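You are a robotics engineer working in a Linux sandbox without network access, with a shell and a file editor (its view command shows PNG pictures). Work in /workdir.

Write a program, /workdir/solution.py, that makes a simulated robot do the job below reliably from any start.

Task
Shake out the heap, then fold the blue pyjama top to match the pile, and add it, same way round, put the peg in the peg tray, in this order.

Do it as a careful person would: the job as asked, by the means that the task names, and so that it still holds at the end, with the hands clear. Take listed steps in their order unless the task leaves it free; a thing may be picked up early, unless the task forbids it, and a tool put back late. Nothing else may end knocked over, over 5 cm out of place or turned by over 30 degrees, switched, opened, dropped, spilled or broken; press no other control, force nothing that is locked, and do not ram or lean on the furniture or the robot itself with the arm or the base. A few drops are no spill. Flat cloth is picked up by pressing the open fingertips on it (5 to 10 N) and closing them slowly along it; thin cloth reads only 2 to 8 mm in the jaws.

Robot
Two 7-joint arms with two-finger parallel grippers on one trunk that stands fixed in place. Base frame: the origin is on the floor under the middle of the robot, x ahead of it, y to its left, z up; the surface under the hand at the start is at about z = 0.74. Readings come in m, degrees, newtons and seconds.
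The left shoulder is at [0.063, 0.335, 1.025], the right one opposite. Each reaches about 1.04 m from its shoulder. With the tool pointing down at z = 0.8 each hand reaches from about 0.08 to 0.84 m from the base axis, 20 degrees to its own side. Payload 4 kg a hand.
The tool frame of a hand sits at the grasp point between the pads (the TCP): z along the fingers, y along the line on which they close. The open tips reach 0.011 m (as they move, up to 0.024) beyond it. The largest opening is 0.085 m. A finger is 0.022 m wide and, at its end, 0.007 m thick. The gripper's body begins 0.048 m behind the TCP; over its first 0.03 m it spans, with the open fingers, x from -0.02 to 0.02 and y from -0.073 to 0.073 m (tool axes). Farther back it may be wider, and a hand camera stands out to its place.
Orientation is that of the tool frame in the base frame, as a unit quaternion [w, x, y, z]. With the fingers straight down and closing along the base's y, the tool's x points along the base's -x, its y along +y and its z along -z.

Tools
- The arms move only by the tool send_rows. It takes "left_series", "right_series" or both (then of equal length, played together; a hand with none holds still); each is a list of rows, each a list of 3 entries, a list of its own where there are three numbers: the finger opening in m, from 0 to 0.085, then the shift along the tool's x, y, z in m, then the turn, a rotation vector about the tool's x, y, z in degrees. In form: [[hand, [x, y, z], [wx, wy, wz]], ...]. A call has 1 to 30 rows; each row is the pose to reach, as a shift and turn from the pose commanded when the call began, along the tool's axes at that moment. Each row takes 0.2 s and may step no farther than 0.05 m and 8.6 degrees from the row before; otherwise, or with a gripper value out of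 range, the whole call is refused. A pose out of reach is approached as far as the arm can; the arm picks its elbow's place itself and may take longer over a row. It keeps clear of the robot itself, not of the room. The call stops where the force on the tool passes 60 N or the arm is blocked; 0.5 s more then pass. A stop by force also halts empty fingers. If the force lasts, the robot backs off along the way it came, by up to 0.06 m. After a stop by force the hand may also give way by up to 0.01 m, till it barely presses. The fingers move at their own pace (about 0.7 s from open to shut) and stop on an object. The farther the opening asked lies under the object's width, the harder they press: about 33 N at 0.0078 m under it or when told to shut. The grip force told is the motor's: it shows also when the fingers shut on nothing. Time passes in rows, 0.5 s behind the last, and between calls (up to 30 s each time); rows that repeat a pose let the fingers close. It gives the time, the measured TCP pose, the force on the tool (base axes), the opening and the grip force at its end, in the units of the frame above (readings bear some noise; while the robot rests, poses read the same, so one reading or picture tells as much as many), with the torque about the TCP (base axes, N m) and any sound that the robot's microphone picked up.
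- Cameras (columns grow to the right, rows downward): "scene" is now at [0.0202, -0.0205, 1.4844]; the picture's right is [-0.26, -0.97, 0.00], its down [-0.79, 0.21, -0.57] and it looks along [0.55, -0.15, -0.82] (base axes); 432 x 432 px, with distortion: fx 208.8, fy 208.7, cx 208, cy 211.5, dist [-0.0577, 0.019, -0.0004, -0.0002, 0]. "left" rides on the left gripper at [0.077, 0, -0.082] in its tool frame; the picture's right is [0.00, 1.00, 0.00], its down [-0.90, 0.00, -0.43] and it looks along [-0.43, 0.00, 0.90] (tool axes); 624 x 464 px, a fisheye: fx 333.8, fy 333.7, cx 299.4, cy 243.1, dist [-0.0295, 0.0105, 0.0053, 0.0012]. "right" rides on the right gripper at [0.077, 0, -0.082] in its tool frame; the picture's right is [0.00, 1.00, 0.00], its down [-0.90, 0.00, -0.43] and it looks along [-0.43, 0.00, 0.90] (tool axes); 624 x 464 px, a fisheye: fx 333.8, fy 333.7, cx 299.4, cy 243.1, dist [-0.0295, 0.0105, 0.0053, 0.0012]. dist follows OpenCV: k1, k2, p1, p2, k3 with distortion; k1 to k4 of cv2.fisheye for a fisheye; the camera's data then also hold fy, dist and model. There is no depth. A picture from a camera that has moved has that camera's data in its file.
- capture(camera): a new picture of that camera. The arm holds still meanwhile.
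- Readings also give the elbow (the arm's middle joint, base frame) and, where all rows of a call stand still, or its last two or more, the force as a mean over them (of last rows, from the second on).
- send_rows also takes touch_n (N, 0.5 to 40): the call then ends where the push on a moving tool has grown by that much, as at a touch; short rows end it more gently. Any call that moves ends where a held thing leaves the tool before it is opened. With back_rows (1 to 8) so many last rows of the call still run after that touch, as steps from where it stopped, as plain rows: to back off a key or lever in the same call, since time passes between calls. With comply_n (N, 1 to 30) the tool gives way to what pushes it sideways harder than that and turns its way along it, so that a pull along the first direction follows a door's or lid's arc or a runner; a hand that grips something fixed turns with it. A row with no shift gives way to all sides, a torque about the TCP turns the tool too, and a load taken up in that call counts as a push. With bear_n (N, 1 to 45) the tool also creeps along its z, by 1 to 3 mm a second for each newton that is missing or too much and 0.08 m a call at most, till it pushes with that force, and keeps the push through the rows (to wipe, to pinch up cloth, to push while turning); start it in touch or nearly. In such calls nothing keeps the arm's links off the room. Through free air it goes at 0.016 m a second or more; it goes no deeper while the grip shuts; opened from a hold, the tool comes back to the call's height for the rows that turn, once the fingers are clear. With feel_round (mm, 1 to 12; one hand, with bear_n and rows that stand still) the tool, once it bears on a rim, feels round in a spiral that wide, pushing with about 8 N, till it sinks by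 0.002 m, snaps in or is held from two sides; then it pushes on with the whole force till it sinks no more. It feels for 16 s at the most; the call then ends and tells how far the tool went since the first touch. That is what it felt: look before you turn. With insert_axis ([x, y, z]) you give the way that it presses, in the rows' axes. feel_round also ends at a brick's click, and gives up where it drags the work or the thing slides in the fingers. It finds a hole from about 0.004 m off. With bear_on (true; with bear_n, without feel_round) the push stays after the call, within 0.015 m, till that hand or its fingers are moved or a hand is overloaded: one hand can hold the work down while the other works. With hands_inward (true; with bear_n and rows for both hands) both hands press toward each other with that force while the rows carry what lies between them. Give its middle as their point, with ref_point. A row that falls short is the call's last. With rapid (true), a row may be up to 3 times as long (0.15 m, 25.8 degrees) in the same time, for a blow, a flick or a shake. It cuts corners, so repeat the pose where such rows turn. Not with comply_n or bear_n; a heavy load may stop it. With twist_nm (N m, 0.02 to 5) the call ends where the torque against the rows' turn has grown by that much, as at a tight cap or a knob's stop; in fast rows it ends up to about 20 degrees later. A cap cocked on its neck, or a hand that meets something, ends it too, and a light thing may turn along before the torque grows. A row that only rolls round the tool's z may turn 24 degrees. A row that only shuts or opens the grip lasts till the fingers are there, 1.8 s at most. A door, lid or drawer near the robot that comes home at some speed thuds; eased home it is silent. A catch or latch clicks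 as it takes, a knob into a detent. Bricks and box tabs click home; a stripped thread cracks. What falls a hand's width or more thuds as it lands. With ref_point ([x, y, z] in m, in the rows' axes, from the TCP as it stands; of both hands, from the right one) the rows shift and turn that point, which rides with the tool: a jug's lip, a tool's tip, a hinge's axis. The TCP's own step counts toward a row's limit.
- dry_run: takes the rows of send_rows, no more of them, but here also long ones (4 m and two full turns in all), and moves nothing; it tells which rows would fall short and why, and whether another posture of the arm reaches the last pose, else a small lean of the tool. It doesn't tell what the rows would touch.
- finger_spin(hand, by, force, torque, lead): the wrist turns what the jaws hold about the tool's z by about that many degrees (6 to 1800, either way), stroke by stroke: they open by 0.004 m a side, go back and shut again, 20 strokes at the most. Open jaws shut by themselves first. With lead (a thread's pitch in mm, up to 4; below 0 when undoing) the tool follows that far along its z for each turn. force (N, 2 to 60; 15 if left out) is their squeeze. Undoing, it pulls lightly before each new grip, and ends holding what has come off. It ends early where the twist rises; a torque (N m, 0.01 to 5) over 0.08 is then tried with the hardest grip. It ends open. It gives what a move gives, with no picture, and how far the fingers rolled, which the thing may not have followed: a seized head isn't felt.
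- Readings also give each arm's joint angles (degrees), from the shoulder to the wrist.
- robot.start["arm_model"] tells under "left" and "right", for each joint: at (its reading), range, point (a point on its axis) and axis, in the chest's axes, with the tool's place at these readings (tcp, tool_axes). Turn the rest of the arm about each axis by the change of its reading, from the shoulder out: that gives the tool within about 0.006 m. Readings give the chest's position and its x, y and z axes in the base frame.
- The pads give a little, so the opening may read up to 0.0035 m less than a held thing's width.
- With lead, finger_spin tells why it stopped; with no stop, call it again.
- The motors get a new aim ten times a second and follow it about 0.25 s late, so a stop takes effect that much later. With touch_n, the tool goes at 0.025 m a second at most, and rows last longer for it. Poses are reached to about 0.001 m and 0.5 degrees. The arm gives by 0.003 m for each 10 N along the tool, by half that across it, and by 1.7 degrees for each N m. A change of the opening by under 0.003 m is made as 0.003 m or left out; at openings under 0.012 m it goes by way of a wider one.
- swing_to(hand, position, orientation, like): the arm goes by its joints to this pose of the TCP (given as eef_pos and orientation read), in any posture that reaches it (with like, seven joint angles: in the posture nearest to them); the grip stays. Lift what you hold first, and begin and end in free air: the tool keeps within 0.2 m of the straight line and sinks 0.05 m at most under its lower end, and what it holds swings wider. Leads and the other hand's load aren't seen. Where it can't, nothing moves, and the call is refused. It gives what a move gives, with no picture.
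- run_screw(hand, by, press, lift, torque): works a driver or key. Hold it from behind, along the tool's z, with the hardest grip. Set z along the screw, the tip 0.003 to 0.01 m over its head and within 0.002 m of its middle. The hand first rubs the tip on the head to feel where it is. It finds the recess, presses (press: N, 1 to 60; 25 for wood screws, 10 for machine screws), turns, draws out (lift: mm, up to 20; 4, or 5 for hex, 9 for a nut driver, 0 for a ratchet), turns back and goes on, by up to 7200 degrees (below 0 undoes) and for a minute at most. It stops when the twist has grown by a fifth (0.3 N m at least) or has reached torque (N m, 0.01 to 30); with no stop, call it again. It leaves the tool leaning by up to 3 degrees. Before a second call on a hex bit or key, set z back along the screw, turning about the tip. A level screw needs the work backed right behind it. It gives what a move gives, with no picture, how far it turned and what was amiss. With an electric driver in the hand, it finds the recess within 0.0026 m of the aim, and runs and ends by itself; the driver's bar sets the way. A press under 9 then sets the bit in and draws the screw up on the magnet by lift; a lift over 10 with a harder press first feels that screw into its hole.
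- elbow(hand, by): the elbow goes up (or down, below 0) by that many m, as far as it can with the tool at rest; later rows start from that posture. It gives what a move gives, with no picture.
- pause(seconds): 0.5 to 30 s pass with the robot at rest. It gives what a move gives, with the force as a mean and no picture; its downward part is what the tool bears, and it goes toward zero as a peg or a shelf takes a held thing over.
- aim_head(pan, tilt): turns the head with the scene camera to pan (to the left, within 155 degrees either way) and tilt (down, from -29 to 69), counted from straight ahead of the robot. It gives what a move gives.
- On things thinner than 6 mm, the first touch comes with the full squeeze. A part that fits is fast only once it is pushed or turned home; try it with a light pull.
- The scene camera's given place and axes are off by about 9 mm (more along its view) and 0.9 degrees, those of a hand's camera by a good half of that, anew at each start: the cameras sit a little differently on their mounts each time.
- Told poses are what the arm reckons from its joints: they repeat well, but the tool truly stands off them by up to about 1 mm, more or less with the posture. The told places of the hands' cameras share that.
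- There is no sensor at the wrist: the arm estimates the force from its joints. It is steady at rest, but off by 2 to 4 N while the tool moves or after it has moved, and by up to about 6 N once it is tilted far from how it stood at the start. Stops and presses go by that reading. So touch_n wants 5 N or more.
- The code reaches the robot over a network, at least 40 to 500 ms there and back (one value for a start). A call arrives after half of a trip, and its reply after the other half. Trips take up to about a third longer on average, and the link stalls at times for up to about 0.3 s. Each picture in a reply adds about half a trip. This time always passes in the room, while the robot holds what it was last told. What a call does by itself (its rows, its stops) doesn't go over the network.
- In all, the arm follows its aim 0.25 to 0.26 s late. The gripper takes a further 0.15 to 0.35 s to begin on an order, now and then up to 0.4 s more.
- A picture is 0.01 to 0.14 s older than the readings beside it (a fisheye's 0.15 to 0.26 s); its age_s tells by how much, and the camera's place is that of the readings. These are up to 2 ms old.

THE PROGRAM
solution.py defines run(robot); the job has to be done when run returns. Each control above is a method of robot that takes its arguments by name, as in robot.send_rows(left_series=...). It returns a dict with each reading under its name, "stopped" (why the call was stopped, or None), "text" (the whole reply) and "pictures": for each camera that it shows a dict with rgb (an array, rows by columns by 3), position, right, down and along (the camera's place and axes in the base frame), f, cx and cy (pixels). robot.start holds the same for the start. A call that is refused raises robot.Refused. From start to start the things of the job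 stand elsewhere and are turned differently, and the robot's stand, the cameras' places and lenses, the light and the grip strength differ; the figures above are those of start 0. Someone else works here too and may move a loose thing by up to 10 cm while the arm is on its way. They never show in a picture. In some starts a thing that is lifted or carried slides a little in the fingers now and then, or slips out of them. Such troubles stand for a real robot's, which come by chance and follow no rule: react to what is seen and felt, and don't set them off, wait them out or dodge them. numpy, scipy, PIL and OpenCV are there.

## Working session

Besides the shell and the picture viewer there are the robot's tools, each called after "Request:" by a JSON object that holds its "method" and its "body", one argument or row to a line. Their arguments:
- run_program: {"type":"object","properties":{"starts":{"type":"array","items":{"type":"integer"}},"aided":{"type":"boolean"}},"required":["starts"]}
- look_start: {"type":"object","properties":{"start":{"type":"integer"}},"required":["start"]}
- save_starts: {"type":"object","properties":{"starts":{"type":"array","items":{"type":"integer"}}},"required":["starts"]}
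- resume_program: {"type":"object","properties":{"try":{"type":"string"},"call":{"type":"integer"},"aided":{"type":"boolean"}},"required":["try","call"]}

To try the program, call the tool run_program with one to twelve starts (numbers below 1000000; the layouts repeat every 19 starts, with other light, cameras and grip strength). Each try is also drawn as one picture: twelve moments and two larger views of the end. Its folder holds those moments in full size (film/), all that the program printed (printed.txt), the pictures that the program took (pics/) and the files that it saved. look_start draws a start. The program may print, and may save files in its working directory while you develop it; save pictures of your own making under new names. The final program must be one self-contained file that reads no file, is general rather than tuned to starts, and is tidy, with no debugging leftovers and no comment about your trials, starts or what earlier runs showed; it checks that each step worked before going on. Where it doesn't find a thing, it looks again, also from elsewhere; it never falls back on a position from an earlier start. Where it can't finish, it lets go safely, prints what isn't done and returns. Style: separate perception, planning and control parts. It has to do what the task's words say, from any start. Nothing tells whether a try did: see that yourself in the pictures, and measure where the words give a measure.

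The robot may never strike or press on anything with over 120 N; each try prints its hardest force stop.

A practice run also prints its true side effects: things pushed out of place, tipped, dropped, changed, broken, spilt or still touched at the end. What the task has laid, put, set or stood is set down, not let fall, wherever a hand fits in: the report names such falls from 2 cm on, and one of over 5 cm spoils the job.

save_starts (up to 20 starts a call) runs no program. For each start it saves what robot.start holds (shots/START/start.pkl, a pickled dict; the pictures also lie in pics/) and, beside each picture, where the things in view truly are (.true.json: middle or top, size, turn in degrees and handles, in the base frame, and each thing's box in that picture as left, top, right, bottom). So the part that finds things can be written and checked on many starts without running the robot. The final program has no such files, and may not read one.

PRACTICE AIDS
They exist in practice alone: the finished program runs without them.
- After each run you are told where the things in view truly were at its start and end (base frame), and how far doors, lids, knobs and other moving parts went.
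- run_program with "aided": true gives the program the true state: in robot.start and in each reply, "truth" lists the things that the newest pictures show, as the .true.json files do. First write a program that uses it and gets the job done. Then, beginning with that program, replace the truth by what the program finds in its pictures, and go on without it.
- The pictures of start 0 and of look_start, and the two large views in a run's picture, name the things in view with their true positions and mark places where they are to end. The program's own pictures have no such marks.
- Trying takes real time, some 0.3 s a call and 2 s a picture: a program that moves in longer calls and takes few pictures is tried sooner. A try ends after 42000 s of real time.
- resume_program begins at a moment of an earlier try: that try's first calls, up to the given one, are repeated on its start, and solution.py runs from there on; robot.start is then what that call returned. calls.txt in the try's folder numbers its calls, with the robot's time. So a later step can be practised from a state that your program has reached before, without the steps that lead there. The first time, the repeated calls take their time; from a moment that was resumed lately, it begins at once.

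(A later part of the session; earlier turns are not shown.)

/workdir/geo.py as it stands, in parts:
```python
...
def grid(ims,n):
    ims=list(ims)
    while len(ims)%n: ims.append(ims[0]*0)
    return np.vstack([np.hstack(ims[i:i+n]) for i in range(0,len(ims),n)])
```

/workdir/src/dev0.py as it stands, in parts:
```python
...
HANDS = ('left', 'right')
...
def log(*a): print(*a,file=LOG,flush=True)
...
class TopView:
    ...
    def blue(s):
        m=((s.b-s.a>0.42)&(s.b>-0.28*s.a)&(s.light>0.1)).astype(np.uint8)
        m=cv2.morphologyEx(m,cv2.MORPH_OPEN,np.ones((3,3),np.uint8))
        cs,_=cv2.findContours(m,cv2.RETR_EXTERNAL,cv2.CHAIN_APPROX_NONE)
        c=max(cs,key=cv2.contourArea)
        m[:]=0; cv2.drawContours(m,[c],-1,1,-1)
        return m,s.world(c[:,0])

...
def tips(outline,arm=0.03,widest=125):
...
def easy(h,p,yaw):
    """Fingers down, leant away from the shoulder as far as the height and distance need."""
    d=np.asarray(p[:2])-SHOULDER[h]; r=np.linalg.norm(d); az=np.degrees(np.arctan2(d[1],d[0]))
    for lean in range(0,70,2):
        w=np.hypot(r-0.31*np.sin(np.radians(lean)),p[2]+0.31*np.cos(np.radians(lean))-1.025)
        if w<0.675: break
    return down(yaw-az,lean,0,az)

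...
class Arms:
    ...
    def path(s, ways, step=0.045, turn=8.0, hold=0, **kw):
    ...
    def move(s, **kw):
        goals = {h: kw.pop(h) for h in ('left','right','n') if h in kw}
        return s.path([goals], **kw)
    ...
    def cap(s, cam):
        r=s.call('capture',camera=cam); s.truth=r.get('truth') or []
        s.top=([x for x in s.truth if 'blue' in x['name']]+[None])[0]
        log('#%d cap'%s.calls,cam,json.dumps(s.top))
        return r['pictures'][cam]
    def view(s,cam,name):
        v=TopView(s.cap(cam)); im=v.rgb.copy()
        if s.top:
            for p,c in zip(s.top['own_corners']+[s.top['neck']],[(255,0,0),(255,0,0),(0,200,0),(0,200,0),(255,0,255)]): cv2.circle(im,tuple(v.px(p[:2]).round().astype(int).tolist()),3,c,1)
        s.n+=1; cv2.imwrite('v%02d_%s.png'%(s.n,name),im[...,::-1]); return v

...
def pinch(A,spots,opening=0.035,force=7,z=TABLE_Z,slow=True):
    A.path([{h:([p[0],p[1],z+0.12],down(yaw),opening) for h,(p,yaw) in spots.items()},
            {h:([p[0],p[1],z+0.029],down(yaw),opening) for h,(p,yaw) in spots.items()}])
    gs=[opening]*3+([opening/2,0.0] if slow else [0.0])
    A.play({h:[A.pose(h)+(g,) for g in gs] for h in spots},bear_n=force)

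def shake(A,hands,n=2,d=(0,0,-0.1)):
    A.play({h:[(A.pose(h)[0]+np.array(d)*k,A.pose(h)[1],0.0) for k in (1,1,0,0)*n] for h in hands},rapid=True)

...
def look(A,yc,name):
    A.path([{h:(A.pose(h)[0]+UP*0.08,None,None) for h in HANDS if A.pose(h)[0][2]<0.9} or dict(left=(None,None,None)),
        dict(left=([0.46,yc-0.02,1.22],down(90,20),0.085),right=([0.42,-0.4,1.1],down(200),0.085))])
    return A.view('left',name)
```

```bash
cd /workdir; ls runs/006_start0; cut -c1-330 runs/006_start0/log.txt
```

```text
calls.txt
film
film.png
log.txt
pics
printed.txt
solution.py
v01_heap.png
v02_line.png
v03_flat.png
#1 swing_to 7s t=9.5 | L p[0.3763,-0.0136,1.0575] f[-0.4,-0.6,0.8] w0.0851 q[33,24,-22,76,9,82,125] | R p[0.4203,-0.4,1.0999] f[-0.3,1.4,-1.4] w0.0851 q[-44,10,-39,87,7,85,24]
#2 swing_to 4s t=14.3 | L p[0.4603,0.0807,1.2199] f[-0.7,1.6,-1.3] w0.0851 q[36,11,-5,66,14,88,50] | R p[0.4203,-0.4,1.0999] f[-1.5,1.2,-1.3] w0.0851 q[-43,10,-39,87,7,85,24]
#3 cap left {"name": "blue pyjama top", "centre": [0.447, 0.101, 0.772], "corners": [[0.518, 0.001, 0.744], [0.548, 0.05, 0.744], [0.4, 0.218, 0.748], [0.348, 0.145, 0.742]], "top_z": 0.851, "own_corners": [[0.526, 0.105, 0.741], [0.454, 0.097, 0.741], [0.398, 0.199, 0.741], [0.502, 0.024, 0.741]], "lies_open": 0.2, "neck": [0.3
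[{'p': array([0.465, 0.203]), 'angle': np.float64(123.48803470222667), 'inward': array([-0.135, -0.991])}, {'p': array([0.403, 0.22 ]), 'angle': np.float64(102.2175409122599), 'inward': array([-0.016, -1.   ])}, {'p': array([0.523, 0.008]), 'angle': np.float64(105.22836709522144), 'inward': array([-0.547,  0.837])}, {'p': array(
#4 12 13s t=18.0 | L p[0.3835,0.1802,0.7694] f[-1.1,-0.4,0.4] w0.0353 q[24,35,-1,123,1,22,28] | R p[0.4203,-0.3999,1.1] f[-0.4,0.6,-0.8] w0.0851 q[-43,10,-39,87,7,85,24]
#5 5 84s t=21.5 | L p[0.3851,0.1802,0.7664] f[-1.1,-1.7,6.7] w0.0046 q[24,35,-1,123,1,21,28] | R p[0.4202,-0.4,1.1] f[-0.6,0.7,-0.8] w0.0851 q[-43,10,-39,87,7,85,24]
#6 14 98s t=25.9 | L p[0.6026,0.0995,1.3237] f[-0.6,3.3,-2.8] w0.0046 q[25,14,4,51,-2,74,-22] | R p[0.4203,-0.3999,1.0999] f[0.3,0.4,-0.6] w0.0851 q[-43,10,-39,87,7,85,24]
   off left 0.007 0.2
#7 8 82s t=30.0 | L p[0.6021,0.1,1.3252] f[-0.3,3.7,-2.5] w0.0046 q[27,14,7,51,-3,75,-22] | R p[0.4203,-0.3999,1.0999] f[0.4,1.4,-0.2] w0.0851 q[-43,10,-39,87,7,85,24]
#8 21 112s t=35.0 | L p[0.2543,0.1016,0.7829] f[0.1,1.8,-0.2] w0.0046 q[51,29,2,133,-4,18,-45] | R p[0.4204,-0.3999,1.0999] f[1.2,1.0,-1.6] w0.0851 q[-43,11,-39,87,7,85,24]
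   off left 0.004 0.2
#9 1 30s t=36.6 | L p[0.2547,0.1014,0.7833] f[0.0,2.0,-1.3] w0.0403 q[51,29,2,133,-4,18,-45] | R p[0.4203,-0.3999,1.0999] f[1.2,1.2,-1.7] w0.0851 q[-43,10,-39,87,7,85,24]
#10 14 6s t=40.5 | L p[0.4609,0.0805,1.2202] f[-0.9,3.5,-1.1] w0.0851 q[42,11,3,65,12,88,52] | R p[0.4203,-0.3999,1.1] f[1.1,0.9,-1.6] w0.0851 q[-43,10,-39,87,7,84,24]
#11 cap left {"name": "blue pyjama top", "centre": [0.491, 0.102, 0.754], "corners": [[0.694, 0.021, 0.742], [0.68, 0.175, 0.749], [0.226, 0.117, 0.745], [0.239, 0.089, 0.742]], "top_z": 0.779, "own_corners": [[0.694, 0.021, 0.742], [0.542, 0.19, 0.751], [0.244, 0.106, 0.741], [0.669, 0.152, 0.741]], "lies_open": 0.39, "neck": [
[{'p': array([0.692, 0.143]), 'angle': np.float64(120.67829914185548), 'inward': array([-0.866,  0.501])}, {'p': array([0.691, 0.174]), 'angle': np.float64(93.78353699044345), 'inward': array([-0.701, -0.714])}, {'p': array([0.55 , 0.194]), 'angle': np.float64(120.94830233344864), 'inward': array([-0.145, -0.989])}, {'p': array(
#12 16 16s t=45.1 | L p[0.6576,0.1532,0.7683] f[-1.1,3.0,0.1] w0.0353 q[23,59,16,64,-16,59,-7] | R p[0.2666,0.1087,0.7689] f[0.1,2.1,-1.0] w0.0347 q[46,49,-31,98,34,43,-94]
#13 5 221s t=52.7 | L p[0.6586,0.1512,0.7676] f[-1.5,0.8,8.1] w0.0063 q[24,59,16,64,-16,59,-7] | R p[0.2668,0.1095,0.766] f[-0.6,1.9,5.7] w0.0049 q[46,49,-30,98,35,42,-94]
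#14 17 118s t=56.9 | L p[0.5595,0.2798,1.1956] f[-1.7,0.2,0.3] w0.0059 q[22,23,31,53,-14,99,-51] | R p[0.5637,-0.0747,1.1949] f[-0.3,2.4,-3.6] w0.0046 q[5,32,-52,47,31,95,12]
   off left 0.0048 0.3
   off right 0.0061 0.7
#15 aim_head 42s t=58.5 | L p[0.5597,0.2799,1.1954] f[-1.1,0.0,-0.4] w0.0059 q[22,23,31,53,-14,99,-51] | R p[0.5635,-0.0747,1.1951] f[-1.0,2.3,-2.6] w0.0046 q[5,32,-52,47,31,95,12]
#16 15 81s t=61.5 | L p[0.5588,0.3218,1.1958] f[-0.3,-3.9,0.6] w0.0059 q[17,22,31,53,-14,99,-46] | R p[0.5625,-0.1151,1.1953] f[0.0,3.8,-2.7] w0.0046 q[-3,30,-55,52,28,93,15] | stopped in row 11 (left hand): the force on the tool changed by as much as was asked; the commanded pose now lies on the row's line,as far along as the t
   off left 0.0307 0.5
   off right 0.0324 0.8
stretched 0.437
#17 cap scene {"name": "blue pyjama top", "centre": [0.568, 0.101, 1.101], "corners": [[0.538, -0.138, 1.173], [0.57, -0.131, 1.163], [0.584, 0.336, 1.164], [0.564, 0.343, 1.185]], "top_z": 1.198, "own_corners": [[0.561, 0.253, 0.913], [0.588, -0.052, 0.908], [0.547, -0.134, 1.165], [0.565, 0.325, 1.169]], "lies_open": 0.14, "ne
#18 8 88s t=65.0 | L p[0.5583,0.3216,1.1956] f[-1.9,-2.0,-0.9] w0.0059 q[13,22,23,53,-11,99,-48] | R p[0.5629,-0.1152,1.1958] f[0.0,4.8,-1.6] w0.0046 q[3,26,-38,52,19,91,20]
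#19 cap scene {"name": "blue pyjama top", "centre": [0.568, 0.101, 1.101], "corners": [[0.538, -0.138, 1.174], [0.57, -0.131, 1.163], [0.583, 0.336, 1.164], [0.564, 0.343, 1.185]], "top_z": 1.198, "own_corners": [[0.561, 0.252, 0.913], [0.588, -0.052, 0.908], [0.548, -0.134, 1.166], [0.565, 0.325, 1.169]], "lies_open": 0.14, "ne
#20 18 127s t=70.6 | L p[0.2899,0.3176,0.798] f[-1.4,0.9,-1.2] w0.0059 q[6,22,4,145,-5,13,-52] | R p[0.2589,-0.1129,0.7748] f[0.8,4.5,-1.7] w0.0046 q[33,32,-19,134,34,18,-29] | left hand out of reach,approached as far as the arm can: row 18 (row 18: joint 4 at its end (1 is at the shoulder); short by 0.04 m and 0.0 degrees)
   off left 0.0403 0.5
#21 1 39s t=72.2 | L p[0.2898,0.3183,0.7983] f[-1.5,2.7,-0.4] w0.0399 q[6,22,4,145,-5,13,-52] | R p[0.2594,-0.1139,0.7739] f[-0.2,2.2,-1.9] w0.0403 q[33,32,-19,134,34,18,-29]
   off right 0.003 0.6
#22 21 19s t=77.2 | L p[0.459,0.083,1.2212] f[-0.2,1.6,-1.0] w0.0851 q[28,11,-16,66,17,89,48] | R p[0.4191,-0.3996,1.1011] f[0.1,2.7,-2.7] w0.0851 q[-27,8,-18,88,2,84,28]
#23 cap left {"name": "blue pyjama top", "centre": [0.342, 0.101, 0.747], "corners": [[0.23, -0.141, 0.748], [0.54, -0.055, 0.745], [0.524, 0.257, 0.75], [0.242, 0.335, 0.751]], "top_z": 0.764, "own_corners": [[0.522, 0.248, 0.744], [0.54, -0.055, 0.745], [0.246, -0.132, 0.743], [0.264, 0.322, 0.742]], "lies_open": 0.7, "neck": 
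```

```bash
cd /workdir; cat > sheet.py <<'E'
import sys,glob,cv2,numpy as np
from geo import grid
run=sys.argv[1]; pats=sys.argv[2].split(','); n=int(sys.argv[3]) if len(sys.argv)>3 else 6; sc=float(sys.argv[4]) if len(sys.argv)>4 else 0.8
ims=[]
for pat in pats:
  for d in sorted(glob.glob(f'runs/{run}*'),key=lambda d:(d[:9],int(d.split('start')[1]))):
    for f in sorted(glob.glob(f'{d}/v*{pat}*.png')):
        im=cv2.imread(f)[75:455,130:490]; im=cv2.resize(im,None,fx=sc,fy=sc,interpolation=cv2.INTER_AREA)
        cv2.putText(im,d.split('start')[1]+' '+f.split('/')[-1][1:-4],(3,14),0,0.5,(0,0,255),1); ims.append(im)
cv2.imwrite('view/a.png',grid(ims,n))
E
python3 sheet.py 006 heap,line,flat; grep -h -o '^#[0-9]* [0-9a-z_]* [0-9]*s t=[0-9.]*' runs/006_start{1,13}/log.txt | paste -s; grep stretched runs/006*/log.txt
```

```text
#1 swing_to 7s t=8.8	#2 swing_to 4s t=14.0	#4 12 13s t=17.3	#5 4 70s t=20.5	#6 13 77s t=23.7	#7 8 56s t=26.9	#8 21 110s t=31.9	#9 1 33s t=33.3	#10 14 25s t=36.7	#12 15 17s t=40.9	#13 4 83s t=43.7	#14 16 118s t=47.7	#15 aim_head 45s t=49.1	#16 22 81s t=52.0	#18 8 91s t=55.1	#20 19 150s t=60.4	#21 1 34s t=61.8	#22 21 36s t=66.7	#1 swing_to 7s t=9.2	#2 swing_to 4s t=14.8	#4 12 13s t=18.7	#5 5 72s t=21.8	#6 14 99s t=26.3	#7 8 65s t=29.8	#8 21 126s t=35.8	#9 1 32s t=37.5	#10 14 21s t=42.0	#12 16 14s t=46.8	#13 5 239s t=54.5	#14 18 122s t=59.0	#15 aim_head 39s t=60.8	#16 13 71s t=63.8	#18 8 95s t=67.8	#20 18 133s t=73.6	#21 1 31s t=75.3	#22 21 16s t=80.4
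runs/006_start0/log.txt:stretched 0.437
runs/006_start1/log.txt:stretched 0.372
runs/006_start13/log.txt:stretched 0.457
runs/006_start17/log.txt:stretched 0.447
runs/006_start5/log.txt:stretched 0.464
runs/006_start7/log.txt:stretched 0.417
```

View /workdir/view/a.png

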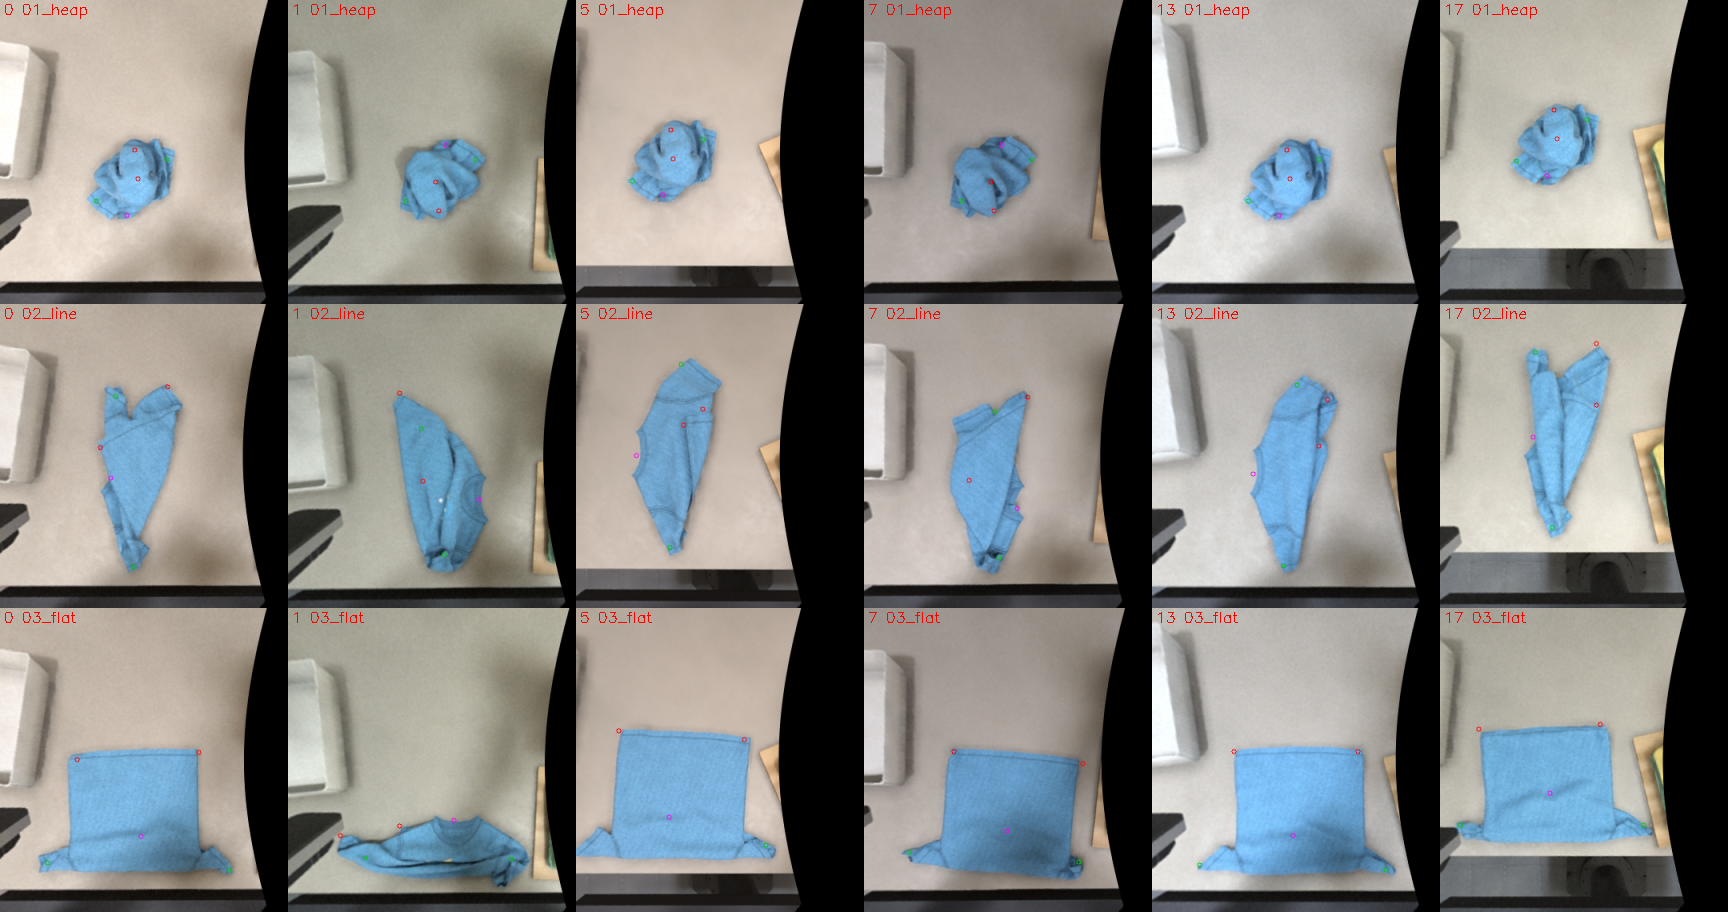

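```bash
cd /workdir; python3 - <<'E'
s=open('src/dev0.py').read()
s=s.replace("""    for lean in range(0,70,2):
""","""    for lean in sorted(range(-40,70,2),key=abs):
""").replace("if w<0.675: break","if 0.31<w<0.675: break")
open('src/dev0.py','w').write(s)
E
cat src/dev0.py > solution.py; cat >> solution.py <<'E'
def two(yc,x,z,d,yl=180,yr=180,lean=None):
    return dict(left=([x,yc+d/2,z],yl,None),right=([x,yc-d/2,z],yr,None))

def run(robot):
    print('wall',time.time())
    A = Arms(robot)
    v=A.view('left','pre'); m,o=v.blue(); T=tips(o)
    P=[]
    for i in (0,1):
        k=np.array(A.top['own_corners'][i][:2]); t=min(T,key=lambda t:np.linalg.norm(t['p']-k)); P.append(t['p']+t['inward']*0.026)
    P.sort(key=lambda p:-p[1]); yc=(P[0][1]+P[1][1])/2; log(P)
    x0=o[:,0].min()-0.04
    var=yc>0.15
    yl,yr=(180,180) if not var else (135,225)
    pinch(A,{'left':(P[0],yl),'right':(P[1],yr)},opening=0.028,slow=False)
    d=np.linalg.norm(P[0]-P[1])+0.002
    A.path([two(yc,P[0][0]-0.05,0.95,d,yl,yr),two(yc,x0+0.1,1.19,d,yl,yr)])
    shake(A,HANDS,n=1)
    A.cap('scene')
    A.path([two(yc,x0+0.03,1.14,d,yl,yr),two(yc,x0+0.2,1.02,d,yl,yr),two(yc,x0+0.46,0.775,d,yl,yr)])
    A.move(left=(None,None,0.035),right=(None,None,0.035))
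    v=look(A,yc,'flat')
    A.cap('scene')
    print('wall',time.time())
E
```

```text
(no output)
```

Request:
{"method": "resume_program", "body": {
  "try": "006_start0",
  "call": 23,
  "aided": true
}}

```text
start 0: the program ran to its end; ended at 105 s after 11 calls; force stops 0; side effects: none; picture: runs/007_start0/film.png
truly, at the start (base frame, m): blue pyjama top middle [0.447, 0.101, 0.772], its own corners (two of the hem, then the upper outer ends) [[0.526, 0.105, 0.741], [0.454, 0.097, 0.741], [0.398, 0.199, 0.741], [0.502, 0.024, 0.741]], the middle of its top edge [0.363, 0.123, 0.745], 20% lying open; peg middle [0.334, -0.508, 0.748], turned -99.0 degrees; peg tray top [0.687, -0.39, 0.744], turned -86.0 degrees; folded yellow pyjama top middle [0.373, -0.324, 0.779], turned -88.0 degrees; folded green pyjama top middle [0.371, -0.321, 0.758], turned -91.0 degrees; linen board middle [0.37, -0.321, 0.744], turned -89.0 degrees; peg tray middle [0.687, -0.39, 0.755], turned -86.0 degrees
truly, at the end (base frame, m): blue pyjama top middle [0.457, 0.108, 0.746], its own corners (two of the hem, then the upper outer ends) [[0.681, 0.241, 0.749], [0.675, -0.055, 0.742], [0.368, -0.095, 0.741], [0.358, 0.307, 0.741]], the middle of its top edge [0.284, 0.107, 0.744], 89% lying open; peg middle [0.334, -0.508, 0.748], turned -99.0 degrees; peg tray top [0.687, -0.39, 0.744], turned -86.0 degrees; folded yellow pyjama top middle [0.373, -0.324, 0.779], turned -88.0 degrees; folded green pyjama top middle [0.371, -0.321, 0.758], turned -91.0 degrees; linen board middle [0.37, -0.321, 0.744], turned -89.0 degrees; peg tray middle [0.687, -0.39, 0.755], turned -86.0 degrees
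wall 1798974360.5906057
wall 1798974602.8758707
```

Request:
{"method": "resume_program", "body": {
  "try": "006_start5",
  "call": 23,
  "aided": true
}}

```text
start 5: the program ran to its end; ended at 91 s after 11 calls; force stops 0; side effects: none; picture: runs/008_start5/film.png
truly, at the start (base frame, m): blue pyjama top middle [0.497, 0.201, 0.772], its own corners (two of the hem, then the upper outer ends) [[0.576, 0.205, 0.741], [0.504, 0.197, 0.741], [0.448, 0.299, 0.741], [0.552, 0.124, 0.741]], the middle of its top edge [0.413, 0.223, 0.745], 20% lying open; peg middle [0.437, -0.392, 0.748], turned -129.0 degrees; peg tray top [0.762, -0.307, 0.744], turned -58.0 degrees; folded yellow pyjama top middle [0.46, -0.167, 0.779], turned -66.0 degrees; folded green pyjama top middle [0.457, -0.166, 0.758], turned -68.0 degrees; linen board middle [0.457, -0.165, 0.744], turned -67.0 degrees
truly, at the end (base frame, m): blue pyjama top middle [0.497, 0.165, 0.748], its own corners (two of the hem, then the upper outer ends) [[0.698, 0.289, 0.744], [0.715, 0.025, 0.749], [0.36, 0.043, 0.769], [0.39, 0.307, 0.741]], the middle of its top edge [0.39, 0.166, 0.743], 76% lying open; peg middle [0.437, -0.392, 0.748], turned -129.0 degrees; peg tray top [0.762, -0.307, 0.744], turned -58.0 degrees; folded yellow pyjama top middle [0.46, -0.167, 0.779], turned -66.0 degrees; folded green pyjama top middle [0.457, -0.166, 0.758], turned -68.0 degrees; linen board middle [0.457, -0.165, 0.744], turned -67.0 degrees
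wall 1798975194.9522498
wall 1798975379.9353757
```

```bash
cd /workdir; ls runs; python3 sheet.py '00[78]' pre,flat 4 1.2; cut -c1-250 runs/00[78]*/log.txt
```

```text
002_start1
003_start0
004_start0
004_start1
004_start4
005_start1
006_start0
006_start1
006_start13
006_start17
006_start5
006_start7
007_start0
008_start5
#1 cap left {"name": "blue pyjama top", "centre": [0.342, 0.101, 0.747], "corners": [[0.23, -0.141, 0.748], [0.54, -0.055, 0.745], [0.524, 0.257, 0.75], [0.242, 0.335, 0.751]], "top_z": 0.764, "own_corners": [[0.522, 0.248, 0.744], [0.54, -0.055, 0.7
[array([0.51 , 0.245]), array([ 0.525, -0.031])]
#2 15 6s t=81.9 | L p[0.5082,0.2444,0.7683] f[-0.9,1.2,0.0] w0.0280 q[13,42,3,104,-4,34,-7] | R p[0.5241,-0.03,0.7686] f[0.5,0.0,0.8] w0.0283 q[23,52,-17,82,18,48,-46]
#3 4 79s t=88.3 | L p[0.5098,0.2422,0.7663] f[-1.4,-1.0,6.6] w0.0032 q[12,42,3,104,-4,34,-6] | R p[0.5256,-0.0277,0.7659] f[-0.8,2.0,7.0] w0.0046 q[23,52,-17,82,18,48,-46]
#4 12 47s t=91.5 | L p[0.2985,0.2439,1.1858] f[-0.3,-0.5,-2.0] w0.0032 q[20,-7,0,88,0,100,-20] | R p[0.2973,-0.0326,1.1851] f[-0.4,1.2,-2.2] w0.0028 q[32,11,-25,69,5,100,-56]
   off left 0.0048 0.7
   off right 0.005 0.3
#5 4 25s t=93.3 | L p[0.2991,0.2439,1.1854] f[1.0,-1.9,0.7] w0.0032 q[19,-7,0,88,0,100,-20] | R p[0.2979,-0.0331,1.1852] f[0.3,2.6,-2.4] w0.0028 q[33,11,-24,69,4,100,-56]
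#6 cap scene {"name": "blue pyjama top", "centre": [0.278, 0.115, 0.974], "corners": [[0.263, -0.063, 0.837], [0.317, -0.062, 0.841], [0.295, 0.305, 0.863], [0.262, 0.3, 0.865]], "top_z": 1.175, "own_corners": [[0.314, 0.243, 1.167], [0.313, -0.043, 
#7 15 56s t=97.7 | L p[0.6587,0.2452,0.7757] f[-1.6,-2.3,0.1] w0.0032 q[10,55,4,70,-4,55,-5] | R p[0.6591,-0.0346,0.7757] f[0.4,1.4,-1.9] w0.0028 q[21,65,-15,49,15,68,-34]
#8 1 17s t=99.3 | L p[0.6593,0.2453,0.7755] f[-2.1,0.2,-0.8] w0.0353 q[10,55,4,70,-4,55,-5] | R p[0.659,-0.035,0.7757] f[0.9,0.3,-0.9] w0.0347 q[21,65,-15,49,15,68,-34]
   off right 0.0031 0.4
#9 14 4s t=103.7 | L p[0.4609,0.0865,1.2198] f[-1.5,-0.6,-1.9] w0.0851 q[28,11,-15,66,16,88,49] | R p[0.4199,-0.4,1.1001] f[0.0,0.5,-1.8] w0.0851 q[-29,8,-21,88,3,84,28]
#10 cap left {"name": "blue pyjama top", "centre": [0.457, 0.108, 0.746], "corners": [[0.675, -0.055, 0.742], [0.677, 0.251, 0.746], [0.342, 0.31, 0.756], [0.314, -0.063, 0.759]], "top_z": 0.772, "own_corners": [[0.681, 0.241, 0.749], [0.675, -0.055,
#11 cap scene {"name": "blue pyjama top", "centre": [0.457, 0.108, 0.746], "corners": [[0.675, -0.055, 0.742], [0.677, 0.251, 0.746], [0.342, 0.31, 0.756], [0.314, -0.063, 0.759]], "top_z": 0.772, "own_corners": [[0.681, 0.241, 0.749], [0.675, -0.055
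#1 cap left {"name": "blue pyjama top", "centre": [0.387, 0.196, 0.746], "corners": [[0.573, 0.02, 0.746], [0.595, 0.334, 0.742], [0.294, 0.457, 0.749], [0.282, -0.036, 0.742]], "top_z": 0.763, "own_corners": [[0.595, 0.334, 0.742], [0.573, 0.02, 0.7
[array([0.573, 0.307]), array([0.557, 0.028])]
#2 15 11s t=68.8 | L p[0.5729,0.3054,0.7682] f[-0.1,0.6,0.4] w0.0281 q[-11,49,-23,91,25,44,22] | R p[0.5558,0.0291,0.7686] f[0.9,-0.4,-0.2] w0.0284 q[27,59,-20,66,20,58,-3]
#3 4 66s t=74.9 | L p[0.5743,0.3045,0.7665] f[-1.4,0.7,7.2] w0.0020 q[-11,50,-23,91,25,44,22] | R p[0.5571,0.0311,0.7657] f[-0.8,0.1,6.9] w0.0032 q[27,59,-20,67,20,57,-3]
#4 12 31s t=78.7 | L p[0.3327,0.3084,1.1865] f[0.7,-0.5,1.2] w0.0020 q[-29,-5,-29,85,-2,100,45] | R p[0.3327,0.0294,1.1838] f[0.7,0.4,0.0] w0.0032 q[39,22,-25,55,10,105,-15]
   off left 0.0036 0.2
   off right 0.0067 0.4
#5 4 18s t=81.3 | L p[0.3328,0.3086,1.1864] f[1.8,0.0,-0.4] w0.0020 q[-27,-5,-27,85,-2,100,45] | R p[0.3326,0.0292,1.1849] f[0.5,1.3,-0.8] w0.0032 q[39,23,-25,54,10,105,-15]
#6 cap scene {"name": "blue pyjama top", "centre": [0.333, 0.161, 0.949], "corners": [[0.305, -0.01, 0.828], [0.369, 0.312, 0.823], [0.329, 0.336, 0.816], [0.291, -0.016, 0.825]], "top_z": 1.175, "own_corners": [[0.356, 0.281, 1.139], [0.338, 0.031, 
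#7 15 30s t=85.0 | L p[0.6916,0.3104,0.7749] f[-0.6,-0.9,0.0] w0.0020 q[-8,62,-24,60,24,63,30] | R p[0.6918,0.0258,0.7765] f[-1.4,1.9,0.2] w0.0032 q[24,65,-16,50,18,55,7]
#8 1 17s t=87.1 | L p[0.6906,0.3111,0.7743] f[-0.2,-0.3,-0.7] w0.0347 q[-8,62,-24,60,24,63,30] | R p[0.6919,0.0256,0.7756] f[-1.1,0.5,-0.4] w0.0353 q[23,65,-16,51,18,54,7]
   off left 0.0032 0.7
#9 15 8s t=90.7 | L p[0.4572,0.1482,1.2187] f[2.0,0.1,0.7] w0.0851 q[-5,7,-44,72,18,86,53] | R p[0.4198,-0.4005,1.1033] f[0.4,1.3,-0.9] w0.0851 q[-20,7,-10,88,1,84,30]
   off left 0.0031 0.5
   off right 0.0033 0.6
#10 cap left {"name": "blue pyjama top", "centre": [0.497, 0.165, 0.748], "corners": [[0.36, -0.014, 0.755], [0.715, 0.025, 0.749], [0.711, 0.312, 0.749], [0.361, 0.342, 0.747]], "top_z": 0.775, "own_corners": [[0.698, 0.289, 0.744], [0.715, 0.025, 0
#11 cap scene {"name": "blue pyjama top", "centre": [0.497, 0.165, 0.748], "corners": [[0.36, -0.014, 0.755], [0.715, 0.025, 0.749], [0.711, 0.312, 0.749], [0.361, 0.342, 0.747]], "top_z": 0.775, "own_corners": [[0.698, 0.289, 0.744], [0.715, 0.025, 
```

View /workdir/view/a.png

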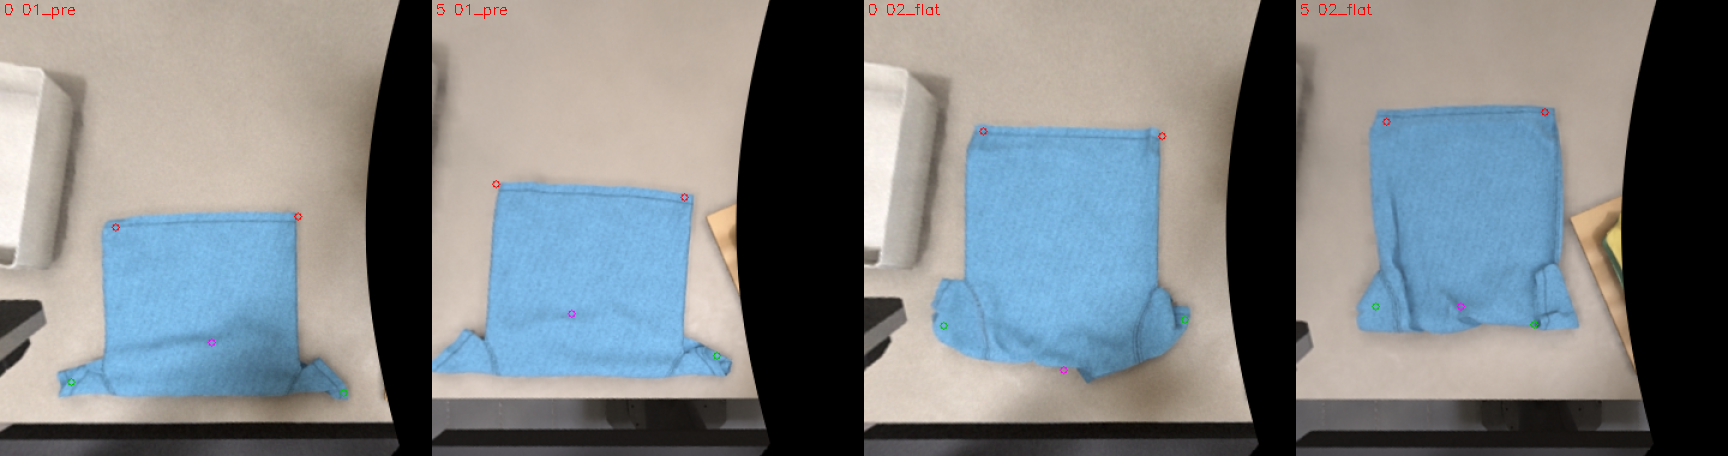

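```bash
cd /workdir; grep -h '^#6 cap' runs/00[78]*/log.txt; ls runs/007_start0/pics/*.png; python3 -c "
from geo import *
import glob
a=[cv2.resize(cv2.imread(f),(700,700)) for f in sorted(glob.glob('runs/00[78]*/pics/*scene.png'))]
print(len(a))
l=cv2.imread(sorted(glob.glob('runs/007*/pics/*left.png'))[-1])
l=cv2.resize(l[:,80:544],(700,700))
cv2.imwrite('view/a.png',np.hstack([a[0],l]))
"
```

```text
#6 cap scene {"name": "blue pyjama top", "centre": [0.278, 0.115, 0.974], "corners": [[0.263, -0.063, 0.837], [0.317, -0.062, 0.841], [0.295, 0.305, 0.863], [0.262, 0.3, 0.865]], "top_z": 1.175, "own_corners": [[0.314, 0.243, 1.167], [0.313, -0.043, 1.154], [0.313, -0.058, 0.837], [0.303, 0.286, 0.855]], "lies_open": 0.16, "neck": [0.263, 0.121, 0.783]}
#6 cap scene {"name": "blue pyjama top", "centre": [0.333, 0.161, 0.949], "corners": [[0.305, -0.01, 0.828], [0.369, 0.312, 0.823], [0.329, 0.336, 0.816], [0.291, -0.016, 0.825]], "top_z": 1.175, "own_corners": [[0.356, 0.281, 1.139], [0.338, 0.031, 1.156], [0.272, 0.038, 0.83], [0.374, 0.302, 0.807]], "lies_open": 0.17, "neck": [0.321, 0.163, 0.762]}
runs/007_start0/pics/035_left.png
runs/007_start0/pics/036_left.png
runs/007_start0/pics/043_scene.png
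runs/007_start0/pics/048_left.png
runs/007_start0/pics/049_scene.png
4
```

View /workdir/view/a.png

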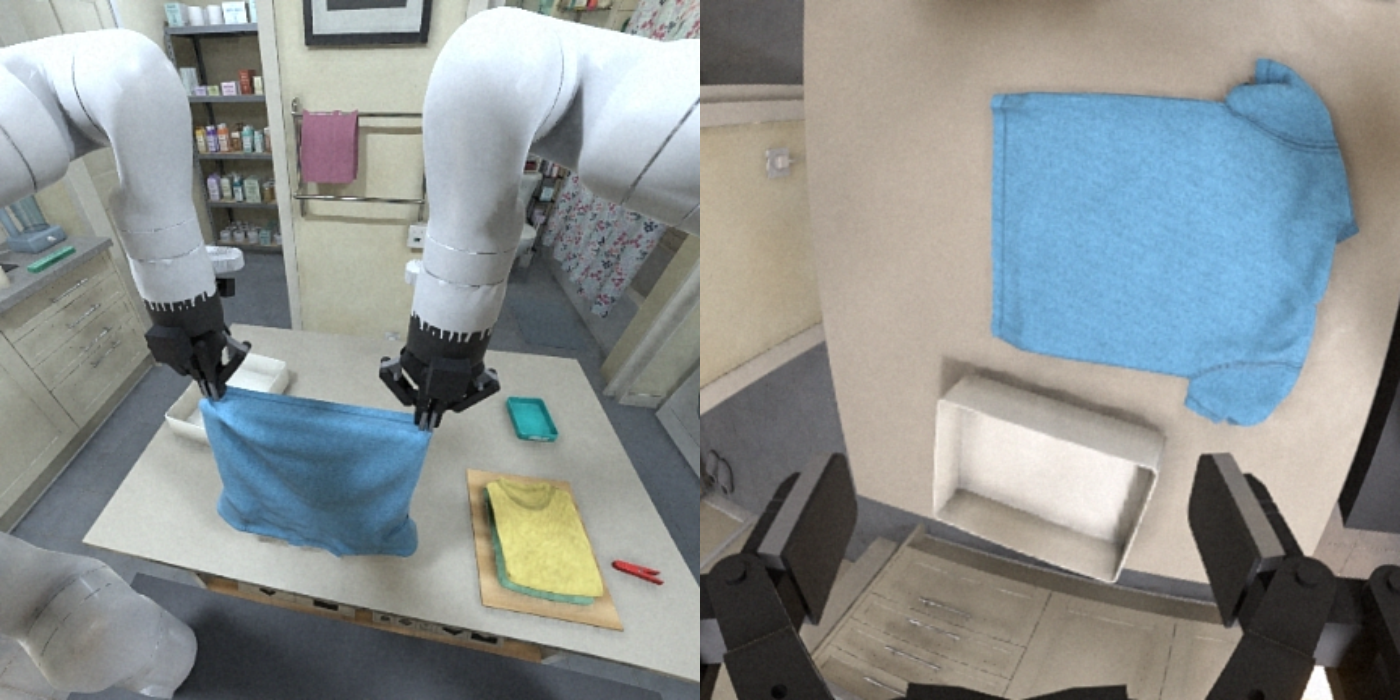

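```bash
cd /workdir; sed -i 's/A.path(\[two(yc,P\[0\]\[0\]-0.05,0.95,d,yl,yr),two(yc,x0+0.1,1.19,d,yl,yr)\])/A.path([two(yc,P[0][0]-0.05,0.95,d,yl,yr),two(yc,x0+0.15,1.26,d,yl,yr),two(yc,x0+0.04,1.26,d,yl,yr)])/; s/shake(A,HANDS,n=1)/shake(A,HANDS,n=2,d=(0.05,0,-0.03))/; s/A.path(\[two(yc,x0+0.03,1.14,d,yl,yr),two(yc,x0+0.2,1.02,d,yl,yr),two(yc,x0+0.46,0.775,d,yl,yr)\])/A.path([two(yc,x0+0.04,1.2,d,yl,yr),two(yc,x0+0.22,1.07,d,yl,yr),two(yc,x0+0.49,0.775,d,yl,yr)])/' solution.py; tail -22 solution.py
```

```text
def run(robot):
    print('wall',time.time())
    A = Arms(robot)
    v=A.view('left','pre'); m,o=v.blue(); T=tips(o)
    P=[]
    for i in (0,1):
        k=np.array(A.top['own_corners'][i][:2]); t=min(T,key=lambda t:np.linalg.norm(t['p']-k)); P.append(t['p']+t['inward']*0.026)
    P.sort(key=lambda p:-p[1]); yc=(P[0][1]+P[1][1])/2; log(P)
    x0=o[:,0].min()-0.04
    var=yc>0.15
    yl,yr=(180,180) if not var else (135,225)
    pinch(A,{'left':(P[0],yl),'right':(P[1],yr)},opening=0.028,slow=False)
    d=np.linalg.norm(P[0]-P[1])+0.002
    A.path([two(yc,P[0][0]-0.05,0.95,d,yl,yr),two(yc,x0+0.15,1.26,d,yl,yr),two(yc,x0+0.04,1.26,d,yl,yr)])
    shake(A,HANDS,n=2,d=(0.05,0,-0.03))
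    A.cap('scene')
    A.path([two(yc,x0+0.04,1.2,d,yl,yr),two(yc,x0+0.22,1.07,d,yl,yr),two(yc,x0+0.49,0.775,d,yl,yr)])
    A.move(left=(None,None,0.035),right=(None,None,0.035))
    v=look(A,yc,'flat')
    A.cap('scene')
    print('wall',time.time())
```

Request:
{"method": "resume_program", "body": {
  "try": "006_start0",
  "call": 23,
  "aided": true
}}

```text
start 0: the program ran to its end; ended at 108 s after 11 calls; force stops 0; side effects: none; picture: runs/009_start0/film.png
truly, at the start (base frame, m): blue pyjama top middle [0.447, 0.101, 0.772], its own corners (two of the hem, then the upper outer ends) [[0.526, 0.105, 0.741], [0.454, 0.097, 0.741], [0.398, 0.199, 0.741], [0.502, 0.024, 0.741]], the middle of its top edge [0.363, 0.123, 0.745], 20% lying open; peg middle [0.334, -0.508, 0.748], turned -99.0 degrees; peg tray top [0.687, -0.39, 0.744], turned -86.0 degrees; folded yellow pyjama top middle [0.373, -0.324, 0.779], turned -88.0 degrees; folded green pyjama top middle [0.371, -0.321, 0.758], turned -91.0 degrees; linen board middle [0.37, -0.321, 0.744], turned -89.0 degrees; peg tray middle [0.687, -0.39, 0.755], turned -86.0 degrees
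truly, at the end (base frame, m): blue pyjama top middle [0.477, 0.11, 0.745], its own corners (two of the hem, then the upper outer ends) [[0.703, 0.248, 0.75], [0.697, -0.043, 0.742], [0.397, -0.051, 0.741], [0.404, 0.273, 0.741]], the middle of its top edge [0.278, 0.114, 0.742], 90% lying open; peg middle [0.334, -0.508, 0.748], turned -99.0 degrees; peg tray top [0.687, -0.39, 0.744], turned -86.0 degrees; folded yellow pyjama top middle [0.373, -0.324, 0.779], turned -88.0 degrees; folded green pyjama top middle [0.371, -0.321, 0.758], turned -91.0 degrees; linen board middle [0.37, -0.321, 0.744], turned -89.0 degrees; peg tray middle [0.687, -0.39, 0.755], turned -86.0 degrees
wall 1798975494.7832398
wall 1798975739.4936407
```

```bash
cd /workdir; python3 sheet.py '009' flat 1 2.2; grep -h -v '^#1 ' runs/009*/log.txt | cut -c1-420
```

```text
[array([0.51 , 0.245]), array([ 0.526, -0.031])]
#2 15 7s t=82.1 | L p[0.5096,0.2443,0.7683] f[-0.9,1.3,0.0] w0.0276 q[13,42,3,104,-4,34,-7] | R p[0.5255,-0.03,0.7688] f[0.4,-0.2,0.0] w0.0283 q[23,52,-17,82,18,48,-46]
#3 4 81s t=88.4 | L p[0.5121,0.2425,0.7662] f[-1.7,-0.8,8.0] w0.0032 q[12,42,3,104,-4,34,-7] | R p[0.5268,-0.0278,0.7658] f[-1.7,2.4,5.9] w0.0032 q[23,52,-17,82,18,48,-46]
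#4 16 44s t=92.4 | L p[0.238,0.2442,1.2561] f[0.1,-1.6,-2.9] w0.0032 q[21,-12,-3,78,0,115,-24] | R p[0.2389,-0.0303,1.2557] f[0.1,1.7,-0.9] w0.0032 q[40,10,-25,58,5,114,-64]
   off left 0.0043 0.5
   off right 0.0047 0.6
#5 8 26s t=95.0 | L p[0.2384,0.2438,1.2561] f[-1.6,-0.9,1.1] w0.0032 q[20,-12,-4,78,0,115,-24] | R p[0.2386,-0.0293,1.2556] f[-0.3,-0.1,-2.6] w0.0032 q[39,10,-28,57,5,114,-64]
#6 cap scene {"name": "blue pyjama top", "centre": [0.205, 0.116, 1.033], "corners": [[0.18, -0.056, 0.896], [0.253, -0.038, 1.222], [0.258, 0.241, 1.232], [0.143, 0.271, 0.899]], "top_z": 1.244, "own_corners": [[0.251, 0.243, 1.238], [0.253, -0.038, 1.222], [0.23, -0.05, 0.893], [0.207, 0.262, 0.912]], "lies_open": 0.22, "neck": [0.177, 0.128, 0.842]}
#7 16 52s t=100.2 | L p[0.6868,0.2467,0.7738] f[-1.9,-1.0,-0.8] w0.0032 q[10,59,5,61,-5,60,-5] | R p[0.6829,-0.0303,0.7709] f[0.4,2.0,-2.0] w0.0032 q[20,65,-15,51,15,61,-33]
   off right 0.0068 0.7
#8 1 19s t=102.5 | L p[0.6868,0.2475,0.7738] f[-1.7,0.4,-0.8] w0.0353 q[10,59,5,61,-5,60,-5] | R p[0.6829,-0.0306,0.7702] f[-0.6,1.9,-1.4] w0.0353 q[20,65,-15,51,15,60,-33]
#9 14 8s t=106.8 | L p[0.4613,0.088,1.2197] f[0.3,1.1,-0.7] w0.0851 q[28,11,-14,66,16,89,49] | R p[0.4208,-0.3998,1.0984] f[0.4,0.7,-2.0] w0.0847 q[-29,9,-21,88,3,84,28]
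#10 cap left {"name": "blue pyjama top", "centre": [0.477, 0.11, 0.745], "corners": [[0.697, -0.043, 0.742], [0.703, 0.257, 0.753], [0.329, 0.272, 0.747], [0.33, -0.054, 0.756]], "top_z": 0.776, "own_corners": [[0.703, 0.248, 0.75], [0.697, -0.043, 0.742], [0.397, -0.051, 0.741], [0.404, 0.273, 0.741]], "lies_open": 0.9, "neck": [0.278, 0.114, 0.742]}
#11 cap scene {"name": "blue pyjama top", "centre": [0.477, 0.11, 0.745], "corners": [[0.697, -0.043, 0.742], [0.703, 0.257, 0.753], [0.329, 0.272, 0.747], [0.33, -0.054, 0.756]], "top_z": 0.776, "own_corners": [[0.703, 0.248, 0.75], [0.697, -0.043, 0.742], [0.397, -0.051, 0.741], [0.404, 0.273, 0.741]], "lies_open": 0.9, "neck": [0.278, 0.114, 0.742]}
```

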